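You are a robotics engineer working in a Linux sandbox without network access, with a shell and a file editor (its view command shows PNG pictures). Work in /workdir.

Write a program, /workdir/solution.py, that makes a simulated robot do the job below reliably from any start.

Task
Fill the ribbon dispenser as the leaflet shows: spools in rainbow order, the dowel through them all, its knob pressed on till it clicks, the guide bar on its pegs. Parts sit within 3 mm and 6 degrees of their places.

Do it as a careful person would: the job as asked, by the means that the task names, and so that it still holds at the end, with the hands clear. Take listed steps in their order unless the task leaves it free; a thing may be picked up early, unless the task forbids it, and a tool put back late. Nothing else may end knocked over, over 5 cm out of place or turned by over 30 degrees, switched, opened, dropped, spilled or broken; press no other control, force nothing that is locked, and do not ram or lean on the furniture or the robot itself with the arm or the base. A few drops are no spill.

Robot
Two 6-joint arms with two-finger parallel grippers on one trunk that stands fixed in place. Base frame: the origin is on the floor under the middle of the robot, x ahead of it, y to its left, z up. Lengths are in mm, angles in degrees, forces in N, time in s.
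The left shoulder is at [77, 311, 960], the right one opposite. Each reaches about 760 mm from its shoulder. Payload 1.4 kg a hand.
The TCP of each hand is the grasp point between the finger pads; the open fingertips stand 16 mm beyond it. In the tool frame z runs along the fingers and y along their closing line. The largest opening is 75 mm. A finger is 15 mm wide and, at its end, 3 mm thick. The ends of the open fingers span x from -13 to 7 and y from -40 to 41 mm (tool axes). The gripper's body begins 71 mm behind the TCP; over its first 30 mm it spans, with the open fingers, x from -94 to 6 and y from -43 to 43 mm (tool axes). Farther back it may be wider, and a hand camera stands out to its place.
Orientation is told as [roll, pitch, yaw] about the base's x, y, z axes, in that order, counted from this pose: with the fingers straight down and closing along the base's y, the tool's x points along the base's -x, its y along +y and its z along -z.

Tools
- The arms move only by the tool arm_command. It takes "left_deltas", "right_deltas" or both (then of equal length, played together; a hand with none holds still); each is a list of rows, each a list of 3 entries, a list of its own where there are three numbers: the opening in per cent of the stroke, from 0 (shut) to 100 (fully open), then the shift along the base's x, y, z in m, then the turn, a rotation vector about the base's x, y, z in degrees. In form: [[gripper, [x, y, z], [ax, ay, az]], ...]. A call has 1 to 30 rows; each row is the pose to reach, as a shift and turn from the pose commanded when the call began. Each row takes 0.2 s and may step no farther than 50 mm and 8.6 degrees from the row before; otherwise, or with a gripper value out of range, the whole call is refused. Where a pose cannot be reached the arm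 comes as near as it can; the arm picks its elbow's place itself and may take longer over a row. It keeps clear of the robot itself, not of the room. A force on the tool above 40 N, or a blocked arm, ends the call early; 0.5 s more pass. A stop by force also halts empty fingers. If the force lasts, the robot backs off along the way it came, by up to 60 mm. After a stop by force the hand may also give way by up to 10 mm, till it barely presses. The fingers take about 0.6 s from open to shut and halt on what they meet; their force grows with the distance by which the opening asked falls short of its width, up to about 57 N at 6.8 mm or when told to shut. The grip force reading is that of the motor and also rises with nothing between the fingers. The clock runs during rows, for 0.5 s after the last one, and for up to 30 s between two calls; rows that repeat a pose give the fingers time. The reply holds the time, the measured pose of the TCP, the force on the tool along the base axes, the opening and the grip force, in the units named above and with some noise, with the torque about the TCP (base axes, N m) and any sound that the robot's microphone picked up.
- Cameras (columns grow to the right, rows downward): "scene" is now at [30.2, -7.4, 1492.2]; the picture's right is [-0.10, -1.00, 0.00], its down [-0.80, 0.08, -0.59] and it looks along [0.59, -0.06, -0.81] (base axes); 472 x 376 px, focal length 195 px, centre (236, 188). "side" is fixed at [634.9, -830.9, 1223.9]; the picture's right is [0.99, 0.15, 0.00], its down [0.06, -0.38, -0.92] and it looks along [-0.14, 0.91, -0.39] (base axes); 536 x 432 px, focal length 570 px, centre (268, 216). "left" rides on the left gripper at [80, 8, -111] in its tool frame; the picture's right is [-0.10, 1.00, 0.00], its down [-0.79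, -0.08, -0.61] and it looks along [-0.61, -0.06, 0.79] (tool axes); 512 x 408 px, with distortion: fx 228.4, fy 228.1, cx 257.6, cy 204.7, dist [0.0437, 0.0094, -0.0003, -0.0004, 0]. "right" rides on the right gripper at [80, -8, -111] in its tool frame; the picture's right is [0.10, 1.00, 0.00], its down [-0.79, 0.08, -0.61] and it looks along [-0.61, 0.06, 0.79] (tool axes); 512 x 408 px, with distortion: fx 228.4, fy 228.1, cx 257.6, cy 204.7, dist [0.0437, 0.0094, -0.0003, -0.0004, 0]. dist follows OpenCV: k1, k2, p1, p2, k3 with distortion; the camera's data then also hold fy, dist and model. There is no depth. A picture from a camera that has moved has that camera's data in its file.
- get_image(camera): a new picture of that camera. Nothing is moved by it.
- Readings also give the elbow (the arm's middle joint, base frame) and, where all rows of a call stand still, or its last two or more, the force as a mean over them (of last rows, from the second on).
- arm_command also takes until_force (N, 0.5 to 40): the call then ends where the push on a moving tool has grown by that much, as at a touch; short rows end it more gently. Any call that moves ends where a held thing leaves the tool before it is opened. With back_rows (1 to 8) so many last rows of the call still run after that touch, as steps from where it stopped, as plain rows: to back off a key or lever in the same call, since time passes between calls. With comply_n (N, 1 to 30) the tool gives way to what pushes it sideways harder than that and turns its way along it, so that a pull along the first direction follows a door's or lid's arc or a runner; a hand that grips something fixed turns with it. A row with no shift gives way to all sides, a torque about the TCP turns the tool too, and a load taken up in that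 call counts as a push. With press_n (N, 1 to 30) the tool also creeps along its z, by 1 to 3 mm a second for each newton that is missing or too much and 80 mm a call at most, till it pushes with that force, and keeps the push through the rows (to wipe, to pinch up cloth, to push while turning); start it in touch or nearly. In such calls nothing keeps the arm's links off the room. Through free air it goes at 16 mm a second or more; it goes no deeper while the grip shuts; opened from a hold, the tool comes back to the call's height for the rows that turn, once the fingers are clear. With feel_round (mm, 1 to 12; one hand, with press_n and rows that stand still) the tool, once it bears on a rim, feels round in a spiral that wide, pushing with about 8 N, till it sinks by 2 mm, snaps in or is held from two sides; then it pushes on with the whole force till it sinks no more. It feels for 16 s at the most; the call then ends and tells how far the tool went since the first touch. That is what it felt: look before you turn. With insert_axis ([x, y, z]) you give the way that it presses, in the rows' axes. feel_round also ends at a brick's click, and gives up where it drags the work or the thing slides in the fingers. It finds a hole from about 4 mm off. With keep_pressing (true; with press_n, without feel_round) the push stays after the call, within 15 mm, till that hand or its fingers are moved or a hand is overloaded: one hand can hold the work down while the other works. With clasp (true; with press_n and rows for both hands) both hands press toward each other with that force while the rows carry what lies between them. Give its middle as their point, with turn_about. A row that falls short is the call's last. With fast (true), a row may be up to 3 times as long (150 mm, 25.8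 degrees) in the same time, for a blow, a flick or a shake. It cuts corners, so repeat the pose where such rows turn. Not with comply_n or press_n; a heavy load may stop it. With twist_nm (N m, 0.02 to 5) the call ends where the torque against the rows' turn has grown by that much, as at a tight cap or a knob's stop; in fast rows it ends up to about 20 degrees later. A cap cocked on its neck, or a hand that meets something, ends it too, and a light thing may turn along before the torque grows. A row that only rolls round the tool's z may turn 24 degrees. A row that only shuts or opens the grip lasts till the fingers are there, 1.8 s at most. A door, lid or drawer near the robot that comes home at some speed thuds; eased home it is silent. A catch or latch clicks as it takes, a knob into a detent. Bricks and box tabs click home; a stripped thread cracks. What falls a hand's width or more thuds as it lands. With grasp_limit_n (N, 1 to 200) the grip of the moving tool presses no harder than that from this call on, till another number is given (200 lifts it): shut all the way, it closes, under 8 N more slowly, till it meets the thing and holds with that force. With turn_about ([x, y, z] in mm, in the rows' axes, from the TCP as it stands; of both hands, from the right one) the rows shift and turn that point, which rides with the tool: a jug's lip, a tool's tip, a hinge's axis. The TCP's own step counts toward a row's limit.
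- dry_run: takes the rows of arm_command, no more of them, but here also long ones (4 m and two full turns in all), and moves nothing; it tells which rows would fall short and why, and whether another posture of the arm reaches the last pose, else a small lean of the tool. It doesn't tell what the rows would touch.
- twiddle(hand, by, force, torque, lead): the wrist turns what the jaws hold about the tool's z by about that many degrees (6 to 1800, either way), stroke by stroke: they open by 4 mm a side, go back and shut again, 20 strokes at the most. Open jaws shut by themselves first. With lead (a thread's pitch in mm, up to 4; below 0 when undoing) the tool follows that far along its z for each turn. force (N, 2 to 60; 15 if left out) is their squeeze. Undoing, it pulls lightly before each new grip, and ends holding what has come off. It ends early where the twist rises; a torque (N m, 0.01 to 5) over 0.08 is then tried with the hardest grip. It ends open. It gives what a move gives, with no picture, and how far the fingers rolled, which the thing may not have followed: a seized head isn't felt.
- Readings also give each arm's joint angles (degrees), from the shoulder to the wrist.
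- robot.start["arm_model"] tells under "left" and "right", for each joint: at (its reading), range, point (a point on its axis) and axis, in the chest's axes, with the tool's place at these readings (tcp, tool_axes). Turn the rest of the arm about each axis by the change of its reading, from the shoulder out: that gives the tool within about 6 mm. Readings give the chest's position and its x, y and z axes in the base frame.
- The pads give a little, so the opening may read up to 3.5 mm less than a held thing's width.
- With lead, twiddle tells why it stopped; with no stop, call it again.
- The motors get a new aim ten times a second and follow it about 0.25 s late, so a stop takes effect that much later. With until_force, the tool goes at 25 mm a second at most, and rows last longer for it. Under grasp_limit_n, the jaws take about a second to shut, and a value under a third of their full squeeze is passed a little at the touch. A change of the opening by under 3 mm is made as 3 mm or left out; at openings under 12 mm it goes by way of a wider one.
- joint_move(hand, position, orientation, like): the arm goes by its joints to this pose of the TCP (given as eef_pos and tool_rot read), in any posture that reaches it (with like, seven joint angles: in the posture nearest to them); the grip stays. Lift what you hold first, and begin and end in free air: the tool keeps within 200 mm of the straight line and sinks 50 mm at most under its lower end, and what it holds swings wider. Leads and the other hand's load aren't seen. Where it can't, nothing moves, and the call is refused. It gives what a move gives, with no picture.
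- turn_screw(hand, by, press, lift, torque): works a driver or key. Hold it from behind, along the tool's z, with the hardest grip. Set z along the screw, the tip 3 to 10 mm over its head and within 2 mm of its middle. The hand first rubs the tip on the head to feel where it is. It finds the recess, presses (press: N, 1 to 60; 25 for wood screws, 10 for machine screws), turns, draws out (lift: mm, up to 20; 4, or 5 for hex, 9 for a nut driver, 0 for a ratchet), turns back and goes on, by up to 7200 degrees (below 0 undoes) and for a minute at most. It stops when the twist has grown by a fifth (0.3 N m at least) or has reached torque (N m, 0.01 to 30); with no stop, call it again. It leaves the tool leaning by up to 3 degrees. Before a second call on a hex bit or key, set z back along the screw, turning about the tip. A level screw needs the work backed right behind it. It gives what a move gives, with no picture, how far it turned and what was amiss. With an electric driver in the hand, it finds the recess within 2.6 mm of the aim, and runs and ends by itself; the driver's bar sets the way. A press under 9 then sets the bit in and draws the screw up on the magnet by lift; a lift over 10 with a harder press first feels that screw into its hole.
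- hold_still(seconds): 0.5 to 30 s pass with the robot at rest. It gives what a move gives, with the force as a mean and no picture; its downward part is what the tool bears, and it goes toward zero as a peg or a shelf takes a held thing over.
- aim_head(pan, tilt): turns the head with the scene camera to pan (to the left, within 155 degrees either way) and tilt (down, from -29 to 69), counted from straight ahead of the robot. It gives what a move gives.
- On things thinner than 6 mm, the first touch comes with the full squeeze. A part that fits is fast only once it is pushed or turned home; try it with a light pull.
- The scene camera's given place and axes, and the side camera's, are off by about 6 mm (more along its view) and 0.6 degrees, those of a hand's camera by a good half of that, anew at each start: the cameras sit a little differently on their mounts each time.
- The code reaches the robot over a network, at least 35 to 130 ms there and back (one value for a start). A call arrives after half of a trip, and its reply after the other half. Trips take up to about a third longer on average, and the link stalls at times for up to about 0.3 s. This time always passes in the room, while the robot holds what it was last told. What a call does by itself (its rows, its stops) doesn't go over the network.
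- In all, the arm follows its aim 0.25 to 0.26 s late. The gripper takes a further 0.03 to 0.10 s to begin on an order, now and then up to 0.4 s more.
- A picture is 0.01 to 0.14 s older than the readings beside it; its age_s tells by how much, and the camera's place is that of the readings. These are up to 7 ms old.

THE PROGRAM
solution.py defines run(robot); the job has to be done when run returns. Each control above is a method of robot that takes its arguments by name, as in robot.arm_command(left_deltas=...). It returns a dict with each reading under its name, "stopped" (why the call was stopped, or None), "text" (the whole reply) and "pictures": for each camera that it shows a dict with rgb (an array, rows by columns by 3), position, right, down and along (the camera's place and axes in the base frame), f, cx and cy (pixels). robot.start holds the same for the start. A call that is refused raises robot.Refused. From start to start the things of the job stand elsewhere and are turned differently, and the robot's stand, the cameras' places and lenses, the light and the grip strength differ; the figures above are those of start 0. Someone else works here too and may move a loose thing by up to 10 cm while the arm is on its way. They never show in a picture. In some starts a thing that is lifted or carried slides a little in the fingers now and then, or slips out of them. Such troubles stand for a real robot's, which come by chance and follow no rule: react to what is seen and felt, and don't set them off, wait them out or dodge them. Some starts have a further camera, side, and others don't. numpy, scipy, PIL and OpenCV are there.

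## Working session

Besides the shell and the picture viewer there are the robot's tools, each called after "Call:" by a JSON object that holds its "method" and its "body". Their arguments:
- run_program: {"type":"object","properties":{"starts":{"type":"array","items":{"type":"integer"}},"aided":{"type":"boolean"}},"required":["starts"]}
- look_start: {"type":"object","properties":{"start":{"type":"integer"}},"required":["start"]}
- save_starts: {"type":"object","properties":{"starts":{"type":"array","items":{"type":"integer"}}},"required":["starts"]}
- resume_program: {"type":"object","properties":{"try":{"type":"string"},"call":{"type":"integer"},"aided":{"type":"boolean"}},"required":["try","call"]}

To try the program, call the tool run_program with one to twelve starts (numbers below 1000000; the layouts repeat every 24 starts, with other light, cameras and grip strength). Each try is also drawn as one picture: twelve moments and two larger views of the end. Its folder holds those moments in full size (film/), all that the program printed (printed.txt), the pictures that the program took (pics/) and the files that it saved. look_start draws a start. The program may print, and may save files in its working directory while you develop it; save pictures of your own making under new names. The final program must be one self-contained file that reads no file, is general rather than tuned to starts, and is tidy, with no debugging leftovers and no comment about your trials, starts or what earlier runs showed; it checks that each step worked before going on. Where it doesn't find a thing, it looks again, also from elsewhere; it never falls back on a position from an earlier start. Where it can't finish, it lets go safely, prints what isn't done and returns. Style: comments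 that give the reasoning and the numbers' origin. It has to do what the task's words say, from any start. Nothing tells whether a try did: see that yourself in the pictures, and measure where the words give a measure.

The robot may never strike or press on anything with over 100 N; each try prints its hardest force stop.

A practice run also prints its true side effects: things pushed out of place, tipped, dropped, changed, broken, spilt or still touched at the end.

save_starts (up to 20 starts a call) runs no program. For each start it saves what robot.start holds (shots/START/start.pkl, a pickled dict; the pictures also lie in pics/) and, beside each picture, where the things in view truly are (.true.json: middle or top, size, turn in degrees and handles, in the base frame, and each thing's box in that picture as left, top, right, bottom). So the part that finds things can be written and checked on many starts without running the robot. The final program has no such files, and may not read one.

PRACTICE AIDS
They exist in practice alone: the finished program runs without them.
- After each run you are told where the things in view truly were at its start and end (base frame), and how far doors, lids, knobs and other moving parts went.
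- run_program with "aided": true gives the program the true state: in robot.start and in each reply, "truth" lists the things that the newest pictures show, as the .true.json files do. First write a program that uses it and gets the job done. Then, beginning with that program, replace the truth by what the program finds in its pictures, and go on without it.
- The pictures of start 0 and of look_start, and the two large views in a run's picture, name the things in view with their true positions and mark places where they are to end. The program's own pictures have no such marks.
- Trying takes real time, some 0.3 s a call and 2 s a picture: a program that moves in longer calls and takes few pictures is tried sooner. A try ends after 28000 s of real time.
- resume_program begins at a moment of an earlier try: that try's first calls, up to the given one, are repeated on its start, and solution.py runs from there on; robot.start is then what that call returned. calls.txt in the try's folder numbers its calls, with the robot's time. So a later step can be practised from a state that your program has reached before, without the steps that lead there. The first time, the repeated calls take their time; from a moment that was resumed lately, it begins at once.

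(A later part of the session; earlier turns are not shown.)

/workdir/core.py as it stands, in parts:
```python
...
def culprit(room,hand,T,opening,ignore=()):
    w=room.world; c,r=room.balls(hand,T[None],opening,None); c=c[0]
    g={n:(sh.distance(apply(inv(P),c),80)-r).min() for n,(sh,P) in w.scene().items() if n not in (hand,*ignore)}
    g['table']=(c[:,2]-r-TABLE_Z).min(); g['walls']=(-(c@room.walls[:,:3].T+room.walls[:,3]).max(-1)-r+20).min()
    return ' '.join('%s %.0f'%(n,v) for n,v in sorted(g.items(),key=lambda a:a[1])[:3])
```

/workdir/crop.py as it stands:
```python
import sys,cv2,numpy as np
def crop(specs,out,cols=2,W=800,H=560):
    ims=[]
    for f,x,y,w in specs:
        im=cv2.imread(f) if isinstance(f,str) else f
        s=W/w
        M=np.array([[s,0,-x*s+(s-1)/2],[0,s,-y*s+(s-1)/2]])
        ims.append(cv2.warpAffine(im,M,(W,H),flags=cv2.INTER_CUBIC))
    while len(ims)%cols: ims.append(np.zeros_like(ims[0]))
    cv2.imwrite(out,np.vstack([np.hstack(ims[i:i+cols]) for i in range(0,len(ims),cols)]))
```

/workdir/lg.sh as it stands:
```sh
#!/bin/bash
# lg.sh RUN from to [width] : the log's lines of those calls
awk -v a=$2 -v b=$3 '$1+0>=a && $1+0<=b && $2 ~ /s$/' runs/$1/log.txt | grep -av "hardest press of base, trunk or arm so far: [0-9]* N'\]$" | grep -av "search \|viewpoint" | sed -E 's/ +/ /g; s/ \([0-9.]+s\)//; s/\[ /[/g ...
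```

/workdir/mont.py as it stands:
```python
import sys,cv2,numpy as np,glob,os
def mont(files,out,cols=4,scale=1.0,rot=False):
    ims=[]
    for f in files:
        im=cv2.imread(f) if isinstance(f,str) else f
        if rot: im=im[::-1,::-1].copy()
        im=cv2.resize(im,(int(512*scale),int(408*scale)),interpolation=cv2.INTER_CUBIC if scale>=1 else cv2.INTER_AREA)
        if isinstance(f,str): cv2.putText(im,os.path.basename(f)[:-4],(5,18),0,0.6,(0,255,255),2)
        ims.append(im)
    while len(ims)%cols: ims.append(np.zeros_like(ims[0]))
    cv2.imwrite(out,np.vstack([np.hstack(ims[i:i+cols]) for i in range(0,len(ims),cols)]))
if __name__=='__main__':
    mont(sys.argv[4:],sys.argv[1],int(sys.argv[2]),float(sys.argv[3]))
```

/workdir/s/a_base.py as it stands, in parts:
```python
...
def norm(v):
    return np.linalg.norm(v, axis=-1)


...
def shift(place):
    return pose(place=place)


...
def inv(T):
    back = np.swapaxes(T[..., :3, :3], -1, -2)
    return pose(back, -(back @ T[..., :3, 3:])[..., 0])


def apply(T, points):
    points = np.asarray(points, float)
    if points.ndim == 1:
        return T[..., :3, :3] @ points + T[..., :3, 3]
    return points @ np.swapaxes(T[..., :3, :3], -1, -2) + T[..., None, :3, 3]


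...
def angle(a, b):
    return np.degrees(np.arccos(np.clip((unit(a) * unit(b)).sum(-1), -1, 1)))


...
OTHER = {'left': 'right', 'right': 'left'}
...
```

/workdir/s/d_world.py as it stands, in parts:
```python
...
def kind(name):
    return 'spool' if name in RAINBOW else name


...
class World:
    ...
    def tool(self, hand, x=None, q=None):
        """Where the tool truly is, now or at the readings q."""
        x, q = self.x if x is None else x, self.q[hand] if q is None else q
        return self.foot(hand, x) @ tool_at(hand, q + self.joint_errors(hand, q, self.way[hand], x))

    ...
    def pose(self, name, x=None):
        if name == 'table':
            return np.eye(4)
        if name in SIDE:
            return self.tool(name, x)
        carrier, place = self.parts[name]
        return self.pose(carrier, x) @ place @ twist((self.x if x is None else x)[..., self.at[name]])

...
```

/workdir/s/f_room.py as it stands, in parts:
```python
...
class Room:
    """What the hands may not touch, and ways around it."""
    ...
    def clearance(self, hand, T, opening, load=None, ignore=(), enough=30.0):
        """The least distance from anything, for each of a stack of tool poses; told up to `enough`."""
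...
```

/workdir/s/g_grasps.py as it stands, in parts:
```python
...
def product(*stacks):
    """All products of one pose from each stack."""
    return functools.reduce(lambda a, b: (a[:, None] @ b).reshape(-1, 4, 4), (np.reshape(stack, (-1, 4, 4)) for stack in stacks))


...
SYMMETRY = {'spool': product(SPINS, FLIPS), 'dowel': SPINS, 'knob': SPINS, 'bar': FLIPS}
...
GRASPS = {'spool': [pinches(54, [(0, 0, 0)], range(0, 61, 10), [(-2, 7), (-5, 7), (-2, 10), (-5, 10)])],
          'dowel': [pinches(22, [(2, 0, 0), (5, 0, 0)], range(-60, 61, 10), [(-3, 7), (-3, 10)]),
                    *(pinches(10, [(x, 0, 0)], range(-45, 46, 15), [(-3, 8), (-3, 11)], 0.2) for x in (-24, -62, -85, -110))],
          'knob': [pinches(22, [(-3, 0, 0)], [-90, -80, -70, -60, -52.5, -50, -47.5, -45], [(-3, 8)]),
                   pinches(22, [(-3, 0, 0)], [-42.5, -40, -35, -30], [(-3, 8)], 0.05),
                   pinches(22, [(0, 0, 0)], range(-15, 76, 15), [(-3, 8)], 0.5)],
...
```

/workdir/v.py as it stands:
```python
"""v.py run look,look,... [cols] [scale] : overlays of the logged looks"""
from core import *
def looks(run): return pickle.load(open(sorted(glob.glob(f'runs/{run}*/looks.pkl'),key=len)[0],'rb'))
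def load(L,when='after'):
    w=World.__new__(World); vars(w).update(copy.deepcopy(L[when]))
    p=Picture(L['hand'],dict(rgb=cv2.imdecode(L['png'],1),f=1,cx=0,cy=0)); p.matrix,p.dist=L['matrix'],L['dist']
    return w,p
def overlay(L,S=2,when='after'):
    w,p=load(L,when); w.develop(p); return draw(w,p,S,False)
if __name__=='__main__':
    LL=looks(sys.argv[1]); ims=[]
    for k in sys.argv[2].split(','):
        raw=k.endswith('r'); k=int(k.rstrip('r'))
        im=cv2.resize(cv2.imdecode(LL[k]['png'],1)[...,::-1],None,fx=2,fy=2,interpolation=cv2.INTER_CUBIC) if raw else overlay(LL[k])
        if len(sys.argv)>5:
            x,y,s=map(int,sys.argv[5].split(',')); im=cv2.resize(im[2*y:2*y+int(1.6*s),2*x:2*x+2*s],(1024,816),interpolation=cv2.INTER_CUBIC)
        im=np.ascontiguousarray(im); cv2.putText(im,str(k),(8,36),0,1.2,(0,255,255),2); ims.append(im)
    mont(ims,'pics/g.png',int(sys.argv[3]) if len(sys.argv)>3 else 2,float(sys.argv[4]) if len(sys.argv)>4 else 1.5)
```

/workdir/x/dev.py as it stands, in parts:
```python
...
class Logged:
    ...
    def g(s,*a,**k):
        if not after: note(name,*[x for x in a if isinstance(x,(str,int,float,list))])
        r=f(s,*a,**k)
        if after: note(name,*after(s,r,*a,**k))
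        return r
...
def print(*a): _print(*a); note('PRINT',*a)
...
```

Call:
{"method": "run_program", "body": {"starts": [72,74,75,80,84,85,86,89,90,92,55,64], "aided": true}}

```text
start 72: the program ran to its end; ended at 728 s after 292 calls; force stops 0; side effects: none; picture: runs/021_start72/film.png
truly, at the start (base frame, mm): dispenser cradle middle [554.0, 48.0, 773.0], turned -107.0 degrees; red satin spool middle [529.0, -202.0, 774.0], turned -166.0 degrees; orange satin spool middle [478.0, 309.0, 774.0], turned -180.0 degrees; yellow satin spool middle [478.0, 201.0, 774.0], turned 0.0 degrees; green satin spool middle [516.0, -150.0, 774.0], turned 13.0 degrees; blue satin spool middle [478.0, 255.0, 774.0], turned 180.0 degrees; purple satin spool middle [541.0, -255.0, 774.0], turned 13.0 degrees; spool dowel middle [710.0, -91.0, 759.0], turned -68.0 degrees; guide bar middle [456.0, 40.0, 750.0], turned -76.0 degrees; end knob middle [599.0, 302.0, 750.0], turned 172.0 degrees; grooved post middle [577.0, -548.0, 814.0], turned -79.0 degrees; spool holder middle [478.0, 255.0, 749.0], turned -90.0 degrees; grooved post middle [629.0, -538.0, 814.0], turned -79.0 degrees; spool holder middle [529.0, -202.0, 749.0], turned -77.0 degrees; grooved post middle [680.0, -528.0, 814.0], turned -79.0 degrees; post stand middle [654.0, -533.0, 751.0], turned 11.0 degrees
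truly, at the end (base frame, mm): dispenser cradle middle [556.0, 54.0, 773.0], turned -109.0 degrees; red satin spool middle [589.0, 116.0, 777.0], turned -19.0 degrees; orange satin spool middle [580.0, 91.0, 777.0], turned -19.0 degrees; yellow satin spool middle [571.0, 64.0, 777.0], turned -19.0 degrees; green satin spool middle [562.0, 37.0, 777.0], turned -19.0 degrees; blue satin spool middle [553.0, 12.0, 777.0], turned -19.0 degrees; purple satin spool middle [544.0, -16.0, 777.0], turned -19.0 degrees; spool dowel middle [566.0, 46.0, 776.0], turned -19.0 degrees; guide bar middle [523.0, 65.0, 758.0], turned 71.0 degrees; end knob middle [600.0, 148.0, 776.0], turned 161.0 degrees; spool holder middle [476.0, 255.0, 749.0], turned -90.0 degrees; spool holder middle [526.0, -203.0, 749.0], turned -76.0 degrees
dowel [1.1 0. ] at 483s
knob [0. 0.] at 645s
bar [0.5 0.2] at 715s
The dispenser is filled.
real 1564s, 97 looks, 292 calls

start 74: the program ran to its end; ended at 794 s after 322 calls; force stops 0; side effects: none; picture: runs/021_start74/film.png
truly, at the start (base frame, mm): dispenser cradle middle [368.0, 359.0, 773.0], turned -30.0 degrees; red satin spool middle [569.0, 200.0, 774.0], turned -146.0 degrees; orange satin spool middle [62.0, 558.0, 774.0], turned -150.0 degrees; yellow satin spool middle [116.0, 464.0, 774.0], turned 30.0 degrees; green satin spool middle [539.0, 245.0, 774.0], turned 34.0 degrees; blue satin spool middle [89.0, 511.0, 774.0], turned -151.0 degrees; purple satin spool middle [599.0, 155.0, 774.0], turned 34.0 degrees; spool dowel middle [588.0, 383.0, 759.0], turned -10.0 degrees; guide bar middle [398.0, 243.0, 750.0], turned -43.0 degrees; end knob middle [125.0, 681.0, 750.0], turned -164.0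 degrees; spool holder middle [89.0, 511.0, 749.0], turned -60.0 degrees; spool holder middle [569.0, 200.0, 749.0], turned -56.0 degrees
truly, at the end (base frame, mm): dispenser cradle middle [365.0, 352.0, 773.0], turned -30.0 degrees; red satin spool middle [309.0, 398.0, 777.0], turned -120.0 degrees; orange satin spool middle [334.0, 384.0, 777.0], turned 60.0 degrees; yellow satin spool middle [359.0, 369.0, 777.0], turned 60.0 degrees; green satin spool middle [382.0, 355.0, 777.0], turned -120.0 degrees; blue satin spool middle [406.0, 341.0, 777.0], turned 60.0 degrees; purple satin spool middle [431.0, 327.0, 777.0], turned -120.0 degrees; spool dowel middle [375.0, 359.0, 776.0], turned -120.0 degrees; guide bar middle [348.0, 322.0, 758.0], turned -30.0 degrees; end knob middle [282.0, 413.0, 776.0], turned -120.0 degrees; spool holder middle [86.0, 509.0, 749.0], turned -61.0 degrees
dowel [1. 0.] at 498s
knob [0. 0.] at 684s
bar [0.8 1.4] at 786s
The dispenser is filled.
real 1732s, 114 looks, 322 calls

start 75: the program ran to its end; ended at 711 s after 301 calls; force stops 0; side effects: none; picture: runs/021_start75/film.png
truly, at the start (base frame, mm): dispenser cradle middle [538.0, 92.0, 773.0], turned -73.0 degrees; red satin spool middle [529.0, -188.0, 774.0], turned -170.0 degrees; orange satin spool middle [448.0, 347.0, 774.0], turned -172.0 degrees; yellow satin spool middle [463.0, 240.0, 774.0], turned 8.0 degrees; green satin spool middle [520.0, -135.0, 774.0], turned 9.0 degrees; blue satin spool middle [455.0, 293.0, 774.0], turned -172.0 degrees; purple satin spool middle [538.0, -241.0, 774.0], turned 9.0 degrees; spool dowel middle [723.0, -181.0, 759.0], turned -40.0 degrees; guide bar middle [471.0, 69.0,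 750.0], turned -84.0 degrees; end knob middle [726.0, 312.0, 750.0], turned -67.0 degrees; spool holder middle [455.0, 293.0, 749.0], turned -82.0 degrees; grooved post middle [577.0, -548.0, 814.0], turned -79.0 degrees; grooved post middle [629.0, -538.0, 814.0], turned -79.0 degrees; spool holder middle [529.0, -188.0, 749.0], turned -81.0 degrees; grooved post middle [680.0, -528.0, 814.0], turned -79.0 degrees; post stand middle [654.0, -533.0, 751.0], turned 11.0 degrees
truly, at the end (base frame, mm): dispenser cradle middle [540.0, 103.0, 773.0], turned -73.0 degrees; red satin spool middle [531.0, 174.0, 777.0], turned 17.0 degrees; orange satin spool middle [539.0, 147.0, 777.0], turned 17.0 degrees; yellow satin spool middle [547.0, 120.0, 777.0], turned 14.0 degrees; green satin spool middle [555.0, 93.0, 777.0], turned -163.0 degrees; blue satin spool middle [562.0, 67.0, 777.0], turned 17.0 degrees; purple satin spool middle [570.0, 39.0, 777.0], turned 17.0 degrees; spool dowel middle [552.0, 102.0, 776.0], turned 17.0 degrees; guide bar middle [507.0, 93.0, 758.0], turned -73.0 degrees; end knob middle [521.0, 205.0, 776.0], turned 17.0 degrees; spool holder middle [452.0, 293.0, 749.0], turned -82.0 degrees; spool holder middle [526.0, -188.0, 749.0], turned -81.0 degrees
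green: the green was not seen where it was expected
dowel: the left hand was stopped (row 4 (row 4: joint 4 at its end (1 is at the shoulder); short by 9.0 mm and 7.0 degrees))
dowel [0.7 0. ] at 489s
knob [0. 0.] at 632s
bar [0.3 0.8] at 699s
The dispenser is filled.
real 1612s, 107 looks, 301 calls

start 80: the program ran to its end; ended at 614 s after 254 calls; force stops 0; side effects: none; picture: runs/021_start80/film.png
truly, at the start (base frame, mm): dispenser cradle middle [569.0, 48.0, 773.0], turned -86.0 degrees; red satin spool middle [529.0, -179.0, 774.0], turned 173.0 degrees; orange satin spool middle [431.0, 263.0, 774.0], turned -140.0 degrees; yellow satin spool middle [500.0, 180.0, 774.0], turned 40.0 degrees; green satin spool middle [536.0, -125.0, 774.0], turned -7.0 degrees; blue satin spool middle [465.0, 221.0, 774.0], turned -140.0 degrees; purple satin spool middle [522.0, -232.0, 774.0], turned -7.0 degrees; spool dowel middle [745.0, -130.0, 759.0], turned -44.0 degrees; guide bar middle [470.0, 65.0, 750.0], turned -58.0 degrees; end knob middle [374.0, 178.0, 750.0], turned -99.0 degrees; spool holder middle [465.0, 221.0, 749.0], turned -50.0 degrees; spool holder middle [529.0, -179.0, 749.0], turned -97.0 degrees
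truly, at the end (base frame, mm): dispenser cradle middle [565.0, 57.0, 773.0], turned -89.0 degrees; red satin spool middle [575.0, 127.0, 777.0], turned 1.0 degrees; orange satin spool middle [576.0, 99.0, 777.0], turned 1.0 degrees; yellow satin spool middle [576.0, 71.0, 777.0], turned 1.0 degrees; green satin spool middle [576.0, 43.0, 777.0], turned 1.0 degrees; blue satin spool middle [577.0, 16.0, 777.0], turned 1.0 degrees; purple satin spool middle [578.0, -12.0, 777.0], turned 1.0 degrees; spool dowel middle [576.0, 53.0, 776.0], turned -179.0 degrees; guide bar middle [530.0, 57.0, 758.0], turned -88.0 degrees; end knob middle [574.0, 160.0, 776.0], turned 1.0 degrees; spool holder middle [465.0, 221.0, 749.0], turned -49.0 degrees; spool holder middle [528.0, -179.0, 749.0], turned -99.0 degrees
yellow: the yellow was not seen where it was expected
dowel [0.7 0. ] at 448s
knob [0. 0.] at 540s
bar [0.1 0.7] at 604s
The dispenser is filled.
real 1429s, 85 looks, 254 calls

start 84: the program ran to its end; ended at 732 s after 284 calls; force stops 0; side effects: none; picture: runs/021_start84/film.png
truly, at the start (base frame, mm): dispenser cradle middle [479.0, 101.0, 773.0], turned -73.0 degrees; red satin spool middle [523.0, -226.0, 774.0], turned -149.0 degrees; orange satin spool middle [371.0, 355.0, 774.0], turned -147.0 degrees; yellow satin spool middle [430.0, 264.0, 774.0], turned 33.0 degrees; green satin spool middle [495.0, -180.0, 774.0], turned 31.0 degrees; blue satin spool middle [400.0, 310.0, 774.0], turned -147.0 degrees; purple satin spool middle [550.0, -273.0, 774.0], turned 30.0 degrees; spool dowel middle [603.0, -112.0, 759.0], turned -48.0 degrees; guide bar middle [412.0, -69.0, 750.0], turned 124.0 degrees; end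 knob middle [303.0, 424.0, 750.0], turned 32.0 degrees; grooved post middle [507.0, -548.0, 814.0], turned -79.0 degrees; spool holder middle [400.0, 310.0, 749.0], turned -57.0 degrees; grooved post middle [558.0, -538.0, 814.0], turned -79.0 degrees; grooved post middle [609.0, -528.0, 814.0], turned -79.0 degrees; post stand middle [583.0, -533.0, 751.0], turned 11.0 degrees; spool holder middle [523.0, -226.0, 749.0], turned -60.0 degrees
truly, at the end (base frame, mm): dispenser cradle middle [478.0, 106.0, 773.0], turned -73.0 degrees; red satin spool middle [467.0, 177.0, 777.0], turned 17.0 degrees; orange satin spool middle [476.0, 150.0, 777.0], turned -163.0 degrees; yellow satin spool middle [484.0, 124.0, 777.0], turned 17.0 degrees; green satin spool middle [492.0, 96.0, 777.0], turned 17.0 degrees; blue satin spool middle [501.0, 69.0, 777.0], turned 17.0 degrees; purple satin spool middle [508.0, 43.0, 777.0], turned 17.0 degrees; spool dowel middle [489.0, 106.0, 776.0], turned 17.0 degrees; guide bar middle [444.0, 96.0, 758.0], turned 107.0 degrees; end knob middle [459.0, 208.0, 776.0], turned 17.0 degrees; spool holder middle [399.0, 309.0, 749.0], turned -57.0 degrees; grooved post middle [507.0, -548.0, 814.0], turned -79.0 degrees; spool holder middle [521.0, -227.0, 749.0], turned -60.0 degrees; grooved post middle [558.0, -538.0, 814.0], turned -79.0 degrees
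dowel [0.7 0. ] at 384s
knob: the fingers have no room at the knob
knob: the fingers have no room at the knob
knob: the fingers have no room at the knob
knob: the fingers have no room at the knob
knob [0. 0.] at 661s
bar [0.4 0.8] at 721s
The dispenser is filled.
real 1599s, 92 looks, 284 calls

start 85: the program ran to its end; ended at 729 s after 293 calls; force stops 0; side effects: none; picture: runs/021_start85/film.png
truly, at the start (base frame, mm): dispenser cradle middle [540.0, 52.0, 773.0], turned -82.0 degrees; red satin spool middle [537.0, -201.0, 774.0], turned -152.0 degrees; orange satin spool middle [443.0, 295.0, 774.0], turned -172.0 degrees; yellow satin spool middle [458.0, 188.0, 774.0], turned 8.0 degrees; green satin spool middle [512.0, -154.0, 774.0], turned 27.0 degrees; blue satin spool middle [451.0, 242.0, 774.0], turned -172.0 degrees; purple satin spool middle [562.0, -249.0, 774.0], turned 27.0 degrees; spool dowel middle [695.0, -136.0, 759.0], turned -26.0 degrees; guide bar middle [477.0, -27.0, 750.0], turned -93.0 degrees; end knob middle [506.0, 415.0, 750.0], turned 4.0 degrees; grooved post middle [577.0, -548.0, 814.0], turned -79.0 degrees; spool holder middle [451.0, 242.0, 749.0], turned -82.0 degrees; grooved post middle [629.0, -538.0, 814.0], turned -79.0 degrees; spool holder middle [537.0, -201.0, 749.0], turned -63.0 degrees; grooved post middle [680.0, -528.0, 814.0], turned -79.0 degrees
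truly, at the end (base frame, mm): dispenser cradle middle [539.0, 71.0, 773.0], turned -83.0 degrees; red satin spool middle [541.0, 142.0, 777.0], turned 7.0 degrees; orange satin spool middle [545.0, 115.0, 777.0], turned 7.0 degrees; yellow satin spool middle [548.0, 87.0, 777.0], turned 7.0 degrees; green satin spool middle [551.0, 58.0, 777.0], turned 7.0 degrees; blue satin spool middle [555.0, 31.0, 777.0], turned 7.0 degrees; purple satin spool middle [558.0, 2.0, 777.0], turned 7.0 degrees; spool dowel middle [550.0, 68.0, 776.0], turned 7.0 degrees; guide bar middle [504.0, 66.0, 758.0], turned -83.0 degrees; end knob middle [537.0, 174.0, 776.0], turned 7.0 degrees; spool holder middle [448.0, 241.0, 749.0], turned -82.0 degrees; spool holder middle [535.0, -202.0, 749.0], turned -62.0 degrees
green: the green was not seen where it was expected
dowel [0.6 0. ] at 540s
knob: the knob was not seen where it was expected
knob [0. 0.] at 663s
bar [0.4 0.9] at 720s
The dispenser is filled.
real 1619s, 100 looks, 293 calls

start 86: the program ran to its end; ended at 596 s after 246 calls; force stops 0; side effects: none; picture: runs/021_start86/film.png
truly, at the start (base frame, mm): dispenser cradle middle [511.0, 68.0, 773.0], turned -57.0 degrees; red satin spool middle [469.0, -195.0, 774.0], turned -160.0 degrees; orange satin spool middle [388.0, 360.0, 774.0], turned -166.0 degrees; yellow satin spool middle [414.0, 255.0, 774.0], turned 14.0 degrees; green satin spool middle [450.0, -144.0, 774.0], turned 20.0 degrees; blue satin spool middle [401.0, 308.0, 774.0], turned -166.0 degrees; purple satin spool middle [487.0, -246.0, 774.0], turned 20.0 degrees; spool dowel middle [681.0, -161.0, 759.0], turned -57.0 degrees; guide bar middle [403.0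, 31.0, 750.0], turned -50.0 degrees; end knob middle [522.0, 329.0, 750.0], turned 89.0 degrees; spool holder middle [401.0, 308.0, 749.0], turned -76.0 degrees; grooved post middle [507.0, -548.0, 814.0], turned -79.0 degrees; grooved post middle [558.0, -538.0, 814.0], turned -79.0 degrees; grooved post middle [609.0, -528.0, 814.0], turned -79.0 degrees; post stand middle [583.0, -533.0, 751.0], turned 11.0 degrees; spool holder middle [469.0, -195.0, 749.0], turned -70.0 degrees
truly, at the end (base frame, mm): dispenser cradle middle [508.0, 74.0, 773.0], turned -57.0 degrees; red satin spool middle [479.0, 139.0, 777.0], turned 33.0 degrees; orange satin spool middle [495.0, 115.0, 777.0], turned 33.0 degrees; yellow satin spool middle [509.0, 92.0, 777.0], turned 33.0 degrees; green satin spool middle [524.0, 69.0, 777.0], turned -147.0 degrees; blue satin spool middle [540.0, 45.0, 777.0], turned 33.0 degrees; purple satin spool middle [555.0, 20.0, 777.0], turned 33.0 degrees; spool dowel middle [519.0, 76.0, 776.0], turned -147.0 degrees; guide bar middle [478.0, 55.0, 758.0], turned -57.0 degrees; end knob middle [461.0, 166.0, 776.0], turned -147.0 degrees; spool holder middle [399.0, 307.0, 749.0], turned -76.0 degrees; spool holder middle [466.0, -196.0, 749.0], turned -70.0 degrees; grooved post middle [507.0, -548.0, 814.0], turned -79.0 degrees; grooved post middle [558.0, -538.0, 814.0], turned -79.0 degrees
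dowel [0.7 0. ] at 439s
knob [0. 0.] at 533s
bar [0.4 1. ] at 587s
The dispenser is filled.
real 1364s, 82 looks, 246 calls

start 89: the program ran to its end; ended at 761 s after 314 calls; force stops 0; side effects: none; picture: runs/021_start89/film.png
truly, at the start (base frame, mm): dispenser cradle middle [398.0, 398.0, 773.0], turned -22.0 degrees; red satin spool middle [555.0, 193.0, 774.0], turned -126.0 degrees; orange satin spool middle [201.0, 550.0, 774.0], turned -105.0 degrees; yellow satin spool middle [305.0, 521.0, 774.0], turned 75.0 degrees; green satin spool middle [512.0, 224.0, 774.0], turned 54.0 degrees; blue satin spool middle [253.0, 535.0, 774.0], turned -105.0 degrees; purple satin spool middle [599.0, 161.0, 774.0], turned 54.0 degrees; spool dowel middle [656.0, 333.0, 759.0], turned 8.0 degrees; guide bar middle [368.0, 302.0, 750.0], turned -20.0 degrees; end knob middle [219.0, 619.0, 750.0], turned 116.0 degrees; spool holder middle [253.0, 535.0, 749.0], turned -15.0 degrees; spool holder middle [555.0, 193.0, 749.0], turned -36.0 degrees
truly, at the end (base frame, mm): dispenser cradle middle [394.0, 398.0, 773.0], turned -22.0 degrees; red satin spool middle [332.0, 434.0, 777.0], turned -112.0 degrees; orange satin spool middle [359.0, 424.0, 777.0], turned 68.0 degrees; yellow satin spool middle [384.0, 414.0, 777.0], turned 68.0 degrees; green satin spool middle [410.0, 403.0, 777.0], turned 68.0 degrees; blue satin spool middle [436.0, 393.0, 777.0], turned 68.0 degrees; purple satin spool middle [463.0, 382.0, 777.0], turned -112.0 degrees; spool dowel middle [402.0, 406.0, 776.0], turned 68.0 degrees; guide bar middle [380.0, 365.0, 758.0], turned -21.0 degrees; spool holder middle [255.0, 536.0, 749.0], turned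 -16.0 degrees
dowel [1.1 0. ] at 480s
knob [0. 0.] at 654s
bar [0.3 0.8] at 748s
The dispenser is filled.
real 1670s, 111 looks, 314 calls

start 90: the program ran to its end; ended at 1062 s after 415 calls; force stops 0; side effects: none; picture: runs/021_start90/film.png
truly, at the start (base frame, mm): dispenser cradle middle [427.0, 458.0, 773.0], turned -26.0 degrees; red satin spool middle [618.0, 260.0, 774.0], turned -135.0 degrees; orange satin spool middle [109.0, 551.0, 774.0], turned -90.0 degrees; yellow satin spool middle [217.0, 551.0, 774.0], turned 90.0 degrees; green satin spool middle [580.0, 299.0, 774.0], turned 44.0 degrees; blue satin spool middle [163.0, 551.0, 774.0], turned -90.0 degrees; purple satin spool middle [655.0, 221.0, 774.0], turned 44.0 degrees; spool dowel middle [669.0, 423.0, 759.0], turned -7.0 degrees; guide bar middle [261.0, 438.0, 750.0], turned -7.0 degrees; end knob middle [327.0, 576.0, 750.0], turned -27.0 degrees; spool holder middle [163.0, 551.0, 749.0], turned 0.0 degrees
truly, at the end (base frame, mm): dispenser cradle middle [419.0, 457.0, 773.0], turned -27.0 degrees; red satin spool middle [361.0, 498.0, 777.0], turned -117.0 degrees; orange satin spool middle [385.0, 486.0, 777.0], turned 63.0 degrees; yellow satin spool middle [410.0, 474.0, 777.0], turned 63.0 degrees; green satin spool middle [435.0, 461.0, 777.0], turned -117.0 degrees; blue satin spool middle [461.0, 448.0, 777.0], turned 63.0 degrees; purple satin spool middle [486.0, 436.0, 777.0], turned 63.0 degrees; spool dowel middle [427.0, 465.0, 776.0], turned -117.0 degrees; guide bar middle [403.0, 425.0, 758.0], turned 153.0 degrees; end knob middle [332.0, 513.0, 776.0], turned 63.0 degrees; spool holder middle [163.0, 550.0, 749.0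], turned 1.0 degrees
dowel [0.8 0. ] at 413s
knob: the fingers have no room at the dowel
knob: the fingers have no room at the dowel
knob [0. 0.] at 958s
bar [0.5 2.1] at 1051s
The dispenser is filled.
real 2244s, 158 looks, 415 calls

start 92: the program ran to its end; ended at 633 s after 263 calls; force stops 0; side effects: none; picture: runs/021_start92/film.png
truly, at the start (base frame, mm): dispenser cradle middle [480.0, 73.0, 773.0], turned -70.0 degrees; red satin spool middle [480.0, -147.0, 774.0], turned -131.0 degrees; orange satin spool middle [412.0, 336.0, 774.0], turned -136.0 degrees; yellow satin spool middle [486.0, 258.0, 774.0], turned 44.0 degrees; green satin spool middle [440.0, -111.0, 774.0], turned 48.0 degrees; blue satin spool middle [449.0, 297.0, 774.0], turned -136.0 degrees; purple satin spool middle [520.0, -183.0, 774.0], turned 48.0 degrees; spool dowel middle [684.0, -156.0, 759.0], turned -60.0 degrees; guide bar middle [376.0, 94.0, 750.0], turned -73.0 degrees; end knob middle [366.0, 441.0, 750.0], turned -62.0 degrees; grooved post middle [507.0, -548.0, 814.0], turned -79.0 degrees; grooved post middle [558.0, -538.0, 814.0], turned -79.0 degrees; spool holder middle [449.0, 297.0, 749.0], turned -46.0 degrees; grooved post middle [609.0, -528.0, 814.0], turned -79.0 degrees; post stand middle [583.0, -533.0, 751.0], turned 11.0 degrees; grooved post middle [660.0, -518.0, 814.0], turned -79.0 degrees
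truly, at the end (base frame, mm): dispenser cradle middle [478.0, 79.0, 773.0], turned -70.0 degrees; red satin spool middle [464.0, 148.0, 777.0], turned 20.0 degrees; orange satin spool middle [474.0, 122.0, 777.0], turned -157.0 degrees; yellow satin spool middle [484.0, 97.0, 777.0], turned 20.0 degrees; green satin spool middle [494.0, 69.0, 777.0], turned -166.0 degrees; blue satin spool middle [504.0, 43.0, 777.0], turned 20.0 degrees; purple satin spool middle [512.0, 17.0, 777.0], turned 20.0 degrees; spool dowel middle [490.0, 79.0, 776.0], turned 20.0 degrees; guide bar middle [445.0, 67.0, 758.0], turned -70.0 degrees; spool holder middle [453.0, 297.0, 749.0], turned -49.0 degrees; grooved post middle [507.0, -548.0, 814.0], turned -79.0 degrees; spool holder middle [480.0, -148.0, 749.0], turned -42.0 degrees; grooved post middle [558.0, -538.0, 814.0], turned -79.0 degrees
the parts: not found: blue
dowel [0.8 0. ] at 477s
knob [0. 0.] at 570s
bar [0.4 0.8] at 624s
The dispenser is filled.
real 1436s, 91 looks, 263 calls

start 55: the program ran to its end; ended at 747 s after 290 calls; force stops 0; side effects: none; picture: runs/021_start55/film.png
truly, at the start (base frame, mm): dispenser cradle middle [438.0, 340.0, 773.0], turned -58.0 degrees; red satin spool middle [616.0, 135.0, 774.0], turned -129.0 degrees; orange satin spool middle [199.0, 496.0, 774.0], turned -137.0 degrees; yellow satin spool middle [272.0, 416.0, 774.0], turned 43.0 degrees; green satin spool middle [575.0, 169.0, 774.0], turned 51.0 degrees; blue satin spool middle [236.0, 456.0, 774.0], turned -137.0 degrees; purple satin spool middle [658.0, 101.0, 774.0], turned 51.0 degrees; spool dowel middle [697.0, 327.0, 759.0], turned 2.0 degrees; guide bar middle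 [351.0, 249.0, 750.0], turned -36.0 degrees; end knob middle [282.0, 570.0, 750.0], turned 147.0 degrees; spool holder middle [236.0, 456.0, 749.0], turned -47.0 degrees; spool holder middle [616.0, 135.0, 749.0], turned -39.0 degrees
truly, at the end (base frame, mm): dispenser cradle middle [436.0, 350.0, 773.0], turned -57.0 degrees; red satin spool middle [407.0, 416.0, 777.0], turned 33.0 degrees; orange satin spool middle [422.0, 392.0, 777.0], turned 33.0 degrees; yellow satin spool middle [437.0, 368.0, 777.0], turned 33.0 degrees; green satin spool middle [452.0, 345.0, 777.0], turned -147.0 degrees; blue satin spool middle [467.0, 322.0, 777.0], turned 33.0 degrees; purple satin spool middle [483.0, 298.0, 777.0], turned -147.0 degrees; spool dowel middle [447.0, 353.0, 776.0], turned 33.0 degrees; guide bar middle [406.0, 331.0, 758.0], turned 123.0 degrees; end knob middle [389.0, 442.0, 776.0], turned -147.0 degrees; spool holder middle [234.0, 454.0, 749.0], turned -47.0 degrees
dowel: the fingers have no room at the dowel
dowel [0.9 0. ] at 535s
knob [0. 0.] at 657s
bar [0.6 0.5] at 726s
The dispenser is filled.
real 1671s, 103 looks, 290 calls

start 64: the program ran to its end; ended at 973 s after 389 calls; force stops 0; side effects: none; picture: runs/021_start64/film.png
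truly, at the start (base frame, mm): dispenser cradle middle [376.0, 406.0, 773.0], turned -20.0 degrees; red satin spool middle [512.0, 224.0, 774.0], turned -95.0 degrees; orange satin spool middle [48.0, 519.0, 774.0], turned -102.0 degrees; yellow satin spool middle [153.0, 497.0, 774.0], turned 78.0 degrees; green satin spool middle [458.0, 229.0, 774.0], turned 84.0 degrees; blue satin spool middle [101.0, 508.0, 774.0], turned -102.0 degrees; purple satin spool middle [566.0, 219.0, 774.0], turned 84.0 degrees; spool dowel middle [651.0, 386.0, 759.0], turned 19.0 degrees; guide bar middle [298.0, 366.0, 750.0], turned -28.0 degrees; end knob middle [211.0, 550.0, 750.0], turned 97.0 degrees; spool holder middle [512.0, 224.0, 749.0], turned -6.0 degrees; spool holder middle [101.0, 508.0, 749.0], turned -12.0 degrees
truly, at the end (base frame, mm): dispenser cradle middle [370.0, 406.0, 773.0], turned -19.0 degrees; red satin spool middle [307.0, 441.0, 777.0], turned 71.0 degrees; orange satin spool middle [333.0, 431.0, 777.0], turned -109.0 degrees; yellow satin spool middle [360.0, 422.0, 777.0], turned 71.0 degrees; green satin spool middle [387.0, 412.0, 777.0], turned 71.0 degrees; blue satin spool middle [413.0, 403.0, 777.0], turned 71.0 degrees; purple satin spool middle [440.0, 393.0, 777.0], turned -109.0 degrees; spool dowel middle [378.0, 416.0, 776.0], turned 71.0 degrees; guide bar middle [359.0, 373.0, 758.0], turned -19.0 degrees; end knob middle [277.0, 451.0, 776.0], turned -109.0 degrees; spool holder middle [99.0, 503.0, 749.0], turned -12.0 degrees; spool holder middle [512.0, 224.0, 749.0], turned -5.0 degrees
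dowel [0.9 0.1] at 540s
knob: the fingers have no room at the knob
knob [0. 0.] at 873s
bar [0.6 0.7] at 964s
The dispenser is filled.
real 2011s, 130 looks, 389 calls
```

```bash
cd /workdir; export OMP_NUM_THREADS=1; n=$(grep -a "PRINT dowel \[" runs/021_start84/log.txt | awk '{print $1}'); ./lg.sh 021_start84 $n $((n+60)) 130 | grep -av "park\|set_grip\|fetch\|approach\|inspect" | head -50
```

```text
164 384s look#52 r ('dowel',) cra 0.99/96 !17, bar 0.97/158, dow 0.92/24
164 384s CHECKPOINT dowel
164 384s PRINT dowel [0.7 0. ] at 384s
166 393s look#53 l ('knob',) kno 1.00/20
167 403s close_on left knob 22 0
171 413s look#54 l ('knob',) kno 0.85/20
172 416s slide l err [0.5 0.1 -0. ] 0.2° F [0.2 0. 0.8]
173 416s look#55 l ('knob',) kno 0.85/20
173 416s let_go left 44
175 420s PRINT knob: the fingers have no room at the knob
178 432s look#56 l ('knob',) kno 1.00/22
178 432s close_on left knob 22 0
181 443s look#57 l ('knob',) kno 1.00/14
182 445s slide l err [-1. -0.3 -0.9] 0.3° F [-0.2 -1.1 0.2]
183 445s look#58 l ('knob',) kno 1.00/15
184 447s slide l err [-0.8 -0.3 -0.1] 0.2° F [-0.1 0.3 1.1]
186 450s set_down left ['left']
187 450s look#59 l ('knob',) kno 1.00/17
190 487s look#60 l ('knob',) cra 0.96/91, kno 0.94/16
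191 490s slide l err [-1.2 0.8 -0.6] 0.4° F [-1. 0.2 0.1]
192 492s slide l err [-0.9 0.3 1.4] 0.5° F [0. 0.2 1.7]
192 492s let_go left 28.5
195 496s look#61 l ('knob',) cra 0.97/90, kno 1.00/14
197 499s look#62 l ('knob',) cra 0.93/113, bar 0.87/119, kno 1.00/16
197 499s close_on left knob 22 0
200 513s look#63 l ('knob',) cra 0.72/185 !17, bar 0.93/43 !22, dow 0.71/24, kno 0.92/24
200 513s let_go left 44
202 517s PRINT knob: the fingers have no room at the knob
205 526s look#64 l ('knob',) cra 0.93/164, dow 0.83/24, kno 1.00/23
205 526s close_on left knob 22 0
207 536s look#65 l ('knob',) cra 0.75/182, bar 0.95/41, dow 0.59/22, kno 0.91/23
207 536s let_go left 44
209 540s PRINT knob: the fingers have no room at the knob
212 550s look#66 l ('knob',) cra 0.94/147, bar 0.63/197, dow 0.78/18, kno 1.00/22
212 550s close_on left knob 22 0
214 560s look#67 l ('knob',) cra 0.79/177, bar 0.90/42, dow 0.62/21, kno 0.88/24
214 560s let_go left 44
216 564s PRINT knob: the fingers have no room at the knob
219 574s look#68 l ('knob',) cra 0.93/166, bar 0.98/190, kno 1.00/20
219 574s close_on left knob 22 0
221 585s look#69 l ('knob',) cra 0.81/169, bar 0.83/47, dow 0.75/20, kno 0.86/22
222 588s slide l err [-0.9 -0.2 0.2] 0.2° F [0.1 -0.8 -0.2]
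223 588s look#70 l ('knob',) cra 0.77/150, bar 0.77/35, kno 0.81/21
224 590s slide l err [-1.7 0.9 -2.3] 0.4° F [-1.4 1.4 0.5]
```

```bash
cd /workdir && export OMP_NUM_THREADS=1; sed -n '/^def culprit/,$p' core.py | head -20; cat > /tmp/q.py <<'E'
from v import *
LL=looks('021_start84')
for k in (53,54,55,62,63,64,65,66,67,68,69):
    w,p=load(LL[k]); K=w.pose('knob'); T=w.tool('left'); t=LL[k]['truth']['knob']
    print(k,'knob',K[:3,3].round(1),'axis',K[:3,0].round(3),'sd',np.sqrt(np.diag(w.P)[w.at['knob']]).round(1),'in tool',apply(inv(T),K[:3,3]).round(0),'lean %.0f'%angle(T[:3,2],-Z),'xz %.2f'%T[2,0],t['centre'],t['size'])
E
python3 - < /tmp/q.py; python3 v.py 021_start84 55,63,65,67 2 1.5
```

```text
def culprit(room,hand,T,opening,ignore=()):
    w=room.world; c,r=room.balls(hand,T[None],opening,None); c=c[0]
    g={n:(sh.distance(apply(inv(P),c),80)-r).min() for n,(sh,P) in w.scene().items() if n not in (hand,*ignore)}
    g['table']=(c[:,2]-r-TABLE_Z).min(); g['walls']=(-(c@room.walls[:,:3].T+room.walls[:,3]).max(-1)-r+20).min()
    return ' '.join('%s %.0f'%(n,v) for n,v in sorted(g.items(),key=lambda a:a[1])[:3])
53 knob [309.3 416.6 750.2] axis [ 0.    0.01 -1.  ] sd [0.3 4.3 5.4 0.  0.5 0.5] in tool [ 39. 106.  80.] lean 32 xz 0.20 [303.0, 424.0, 750.0] [22.0, 22.0, 20.0]
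54 knob [309.4 416.5 751. ] axis [ 0.    0.01 -1.  ] sd [0.4 3.2 3.6 0.  0.8 0.9] in tool [-5. -2. 60.] lean 50 xz -0.76 [303.0, 424.0, 750.0] [22.0, 22.0, 20.0]
55 knob [310.7 417.9 750.9] axis [ 0.01  0.01 -1.  ] sd [0.4 3.8 4.1 0.  0.7 0.9] in tool [-1.  0. 33.] lean 51 xz -0.77 [303.0, 424.0, 750.0] [22.0, 22.0, 20.0]
62 knob [361.4  72.9 749.9] axis [-0.    0.01 -1.  ] sd [0.5 2.  2.1 0.  1.  1. ] in tool [58. -4. 97.] lean 6 xz -0.07 [365.0, 82.0, 750.0] [22.0, 22.0, 20.0]
63 knob [361.4  72.9 750.3] axis [ 0.02 -0.   -1.  ] sd [0.3 1.9 1.9 0.  0.8 0.8] in tool [-3. -0. 60.] lean 50 xz -0.76 [365.0, 82.0, 750.0] [22.0, 22.0, 20.0]
64 knob [361.2  73.  750.3] axis [ 0.02 -0.   -1.  ] sd [0.3 1.9 1.9 0.  0.8 0.8] in tool [ 62.  -0. 109.] lean 7 xz 0.12 [365.0, 82.0, 750.0] [22.0, 22.0, 20.0]
65 knob [361.3  72.9 750.2] axis [ 0.02 -0.   -1.  ] sd [0.3 1.8 1.8 0.  0.8 0.8] in tool [-2. -0. 59.] lean 50 xz -0.76 [365.0, 82.0, 750.0] [22.0, 22.0, 20.0]
66 knob [361.2  73.  750.2] axis [ 0.02 -0.   -1.  ] sd [0.3 1.8 1.8 0.  0.8 0.8] in tool [ 33.  29. 105.] lean 15 xz 0.20 [365.0, 82.0, 750.0] [22.0, 22.0, 20.0]
67 knob [361.3  73.  750.2] axis [ 0.02  0.01 -1.  ] sd [0.3 1.7 1.7 0.  0.8 0.8] in tool [-2. -0. 60.] lean 50 xz -0.76 [365.0, 82.0, 750.0] [22.0, 22.0, 20.0]
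68 knob [361.3  73.1 750.2] axis [ 0.02  0.01 -1.  ] sd [0.3 1.7 1.7 0.  0.8 0.8] in tool [ 35.  70. 100.] lean 23 xz 0.18 [365.0, 82.0, 750.0] [22.0, 22.0, 20.0]
69 knob [361.3  72.9 750.4] axis [ 0.  0. -1.] sd [0.3 1.6 1.6 0.  0.9 0.8] in tool [-2.  0. 59.] lean 50 xz -0.76 [365.0, 82.0, 750.0] [22.0, 22.0, 20.0]
```

View /workdir/pics/g.png

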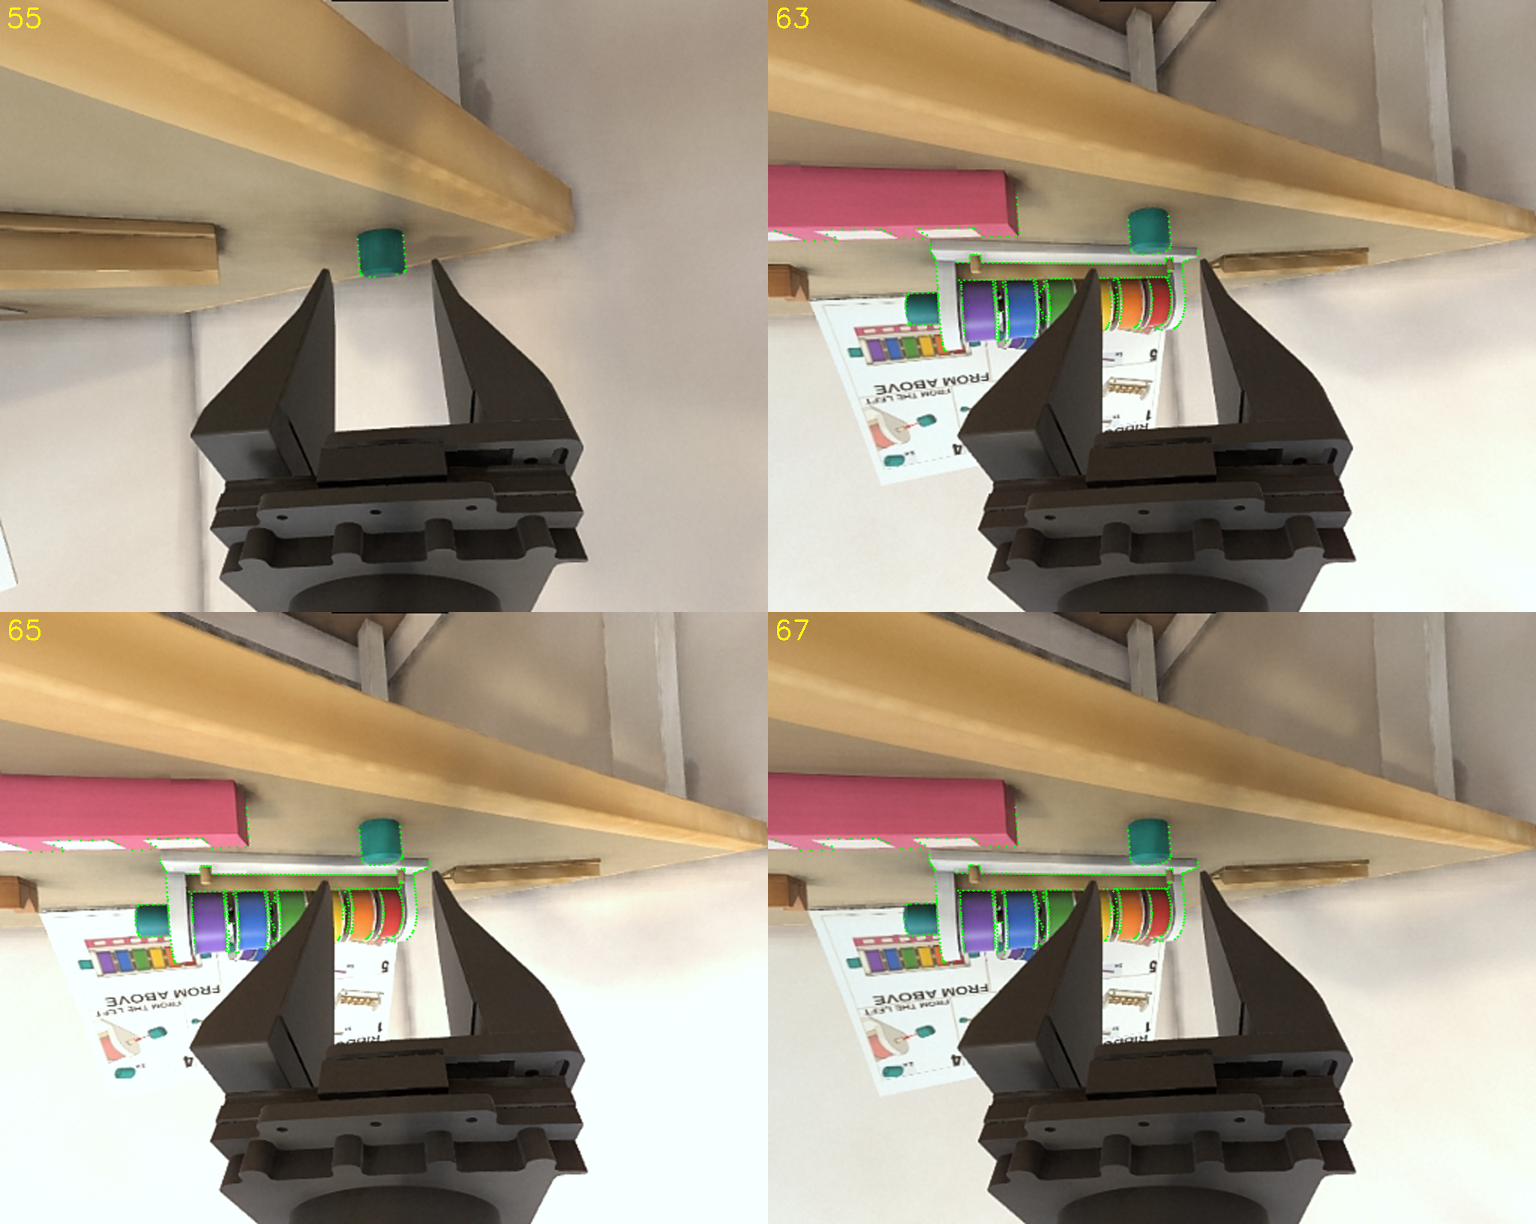

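```bash
cd /workdir && export OMP_NUM_THREADS=1; cat > /tmp/q.py <<'E'
from v import *
def why(run,k,name,hand,back,width):
    LL=looks(run); w,p=load(LL[k]); room=Room(w); st=pickle.load(open(f'runs/{run}/cp_end.pkl','rb')); vars(room).update(st['room'])
    w0,_=load(LL[k],'before')
    for ww,tag in((w0,'before'),(w,'after')):
        room.world=ww
        G=inv(w0.pose(name))@w0.tool(hand)@shift(back*Z)
        best=min((T for g in GRASPS[kind(name)] for T in product(SYMMETRY[kind(name)],g.poses)),key=lambda T:norm((T-G)[:3,3])+30*norm((T-G)[:3,:3].ravel()))
        T=ww.pose(name)@best
        print(run,k,tag,[round(float(room.clearance(hand,(T@shift(-b*Z))[None],width+6,None,[name],6.)[0]),1) for b in(0,20,50)],'no other',round(float(room.clearance(hand,T[None],width+6,None,[name,OTHER[hand]],6.)[0]),1),culprit(room,hand,T,width+6,[name]),'axis',ww.pose(name)[:3,0].round(3))
why('021_start84',55,'knob','left',22,22)
for k in(63,65,67,69): why('021_start84',k,'knob','left',50,22)
E
python3 - < /tmp/q.py; for r in 90 55 64; do grep -a -B6 "PRINT.*no room" runs/021_start$r/log.txt | grep -a "look#\|close_on\|PRINT\|slide" | sed -E 's/ +/ /g; s/(red|ora|yel|gre|blu|pur) [0-9.]+\/[0-9]+( ![0-9]+)?,? ?//g' | cut -c1-130; done; sed -n '/def nudge/,/def knows/p' s/d_world.py
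```

```text
021_start84 55 before [-0.5, 6.0, 6.0] no other -0.5 table -1 orange bed 19 walls 38 axis [ 0.    0.01 -1.  ]
021_start84 55 after [-1.2, 6.0, 6.0] no other -1.2 table -1 orange bed 20 walls 37 axis [ 0.01  0.01 -1.  ]
021_start84 63 before [1.0, 6.0, 6.0] no other 1.0 table 1 bar 21 walls 39 axis [-0. -0. -1.]
021_start84 63 after [-1.0, 6.0, 6.0] no other -1.0 table -1 bar 20 walls 37 axis [ 0.02 -0.   -1.  ]
021_start84 65 before [1.0, 6.0, 6.0] no other 1.0 table 1 bar 21 walls 39 axis [-0. -0. -1.]
021_start84 65 after [-1.3, 6.0, 6.0] no other -1.3 table -1 bar 20 walls 36 axis [ 0.02 -0.   -1.  ]
021_start84 67 before [0.9, 6.0, 6.0] no other 0.9 table 1 bar 21 walls 39 axis [ 0. -0. -1.]
021_start84 67 after [-2.5, 6.0, 6.0] no other -2.5 table -2 bar 20 walls 35 axis [ 0.02  0.01 -1.  ]
021_start84 69 before [1.0, 6.0, 6.0] no other 1.0 table 1 bar 21 walls 38 axis [-0. -0. -1.]
021_start84 69 after [0.4, 6.0, 6.0] no other 0.4 table 0 bar 20 walls 37 axis [ 0.  0. -1.]
240 571s look#93 r ('dowel',) cra 0.74/111, dow 0.78/18 (1.1s)
241 575s slide r err [ 1. -0.4 0.6] 0.1° F [-0.5 -0.7 0.1]
242 575s look#94 r ('dowel',) cra 0.74/117, dow 0.78/23 (2.4s)
244 580s PRINT knob: the fingers have no room at the dowel
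296 734s look#113 r ('dowel',) cra 0.79/113, bar 0.80/74, dow 0.74/19 (1.4s)
297 738s slide r err [-0.1 -0.9 -0.6] 0.3° F [-1.4 -1.3 0.3]
298 738s look#114 r ('dowel',) cra 0.71/112, bar 0.82/22, dow 0.89/19 (1.2s)
300 744s PRINT knob: the fingers have no room at the dowel
174 430s look#61 l ('dowel',) dow 0.90/83 (0.4s)
176 432s look#62 l ('dowel',) dow 0.94/90 (0.7s)
177 435s slide l err [-1.6 0.2 -0.5] 0.1° F [0.9 0.1 0.4]
178 435s look#63 l ('dowel',) dow 0.92/93 (0.9s)
180 438s PRINT dowel: the fingers have no room at the dowel
262 646s look#85 l ('knob',) bar 0.63/30, kno 0.92/24 m:cradle1 (1.1s)
263 650s slide l err [ 1. -1.4 0.3] 0.4° F [ 0. 0.3 -0.4]
264 650s look#86 l ('knob',) kno 0.87/23 m:cradle1 (0.8s)
266 654s PRINT knob: the fingers have no room at the knob
    def nudge(self, name, mm, degrees):
        """The part may have moved by so much; on the table or between two pads it can only slide and spin."""
        if self.carrier(name) == 'table':
            self.add_doubt(name, along(self.pose(name), spread([mm, mm, 0], [0, 0, degrees])))
        elif self.carrier(name) in SIDE:
            self.add_doubt(name, along(self.parts[name][1], spread([mm, mm / 20, mm], [degrees / 20, degrees, degrees / 20])))
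        else:
            self.add_doubt(name, spread(mm, degrees))

    def knows(self, name):
```

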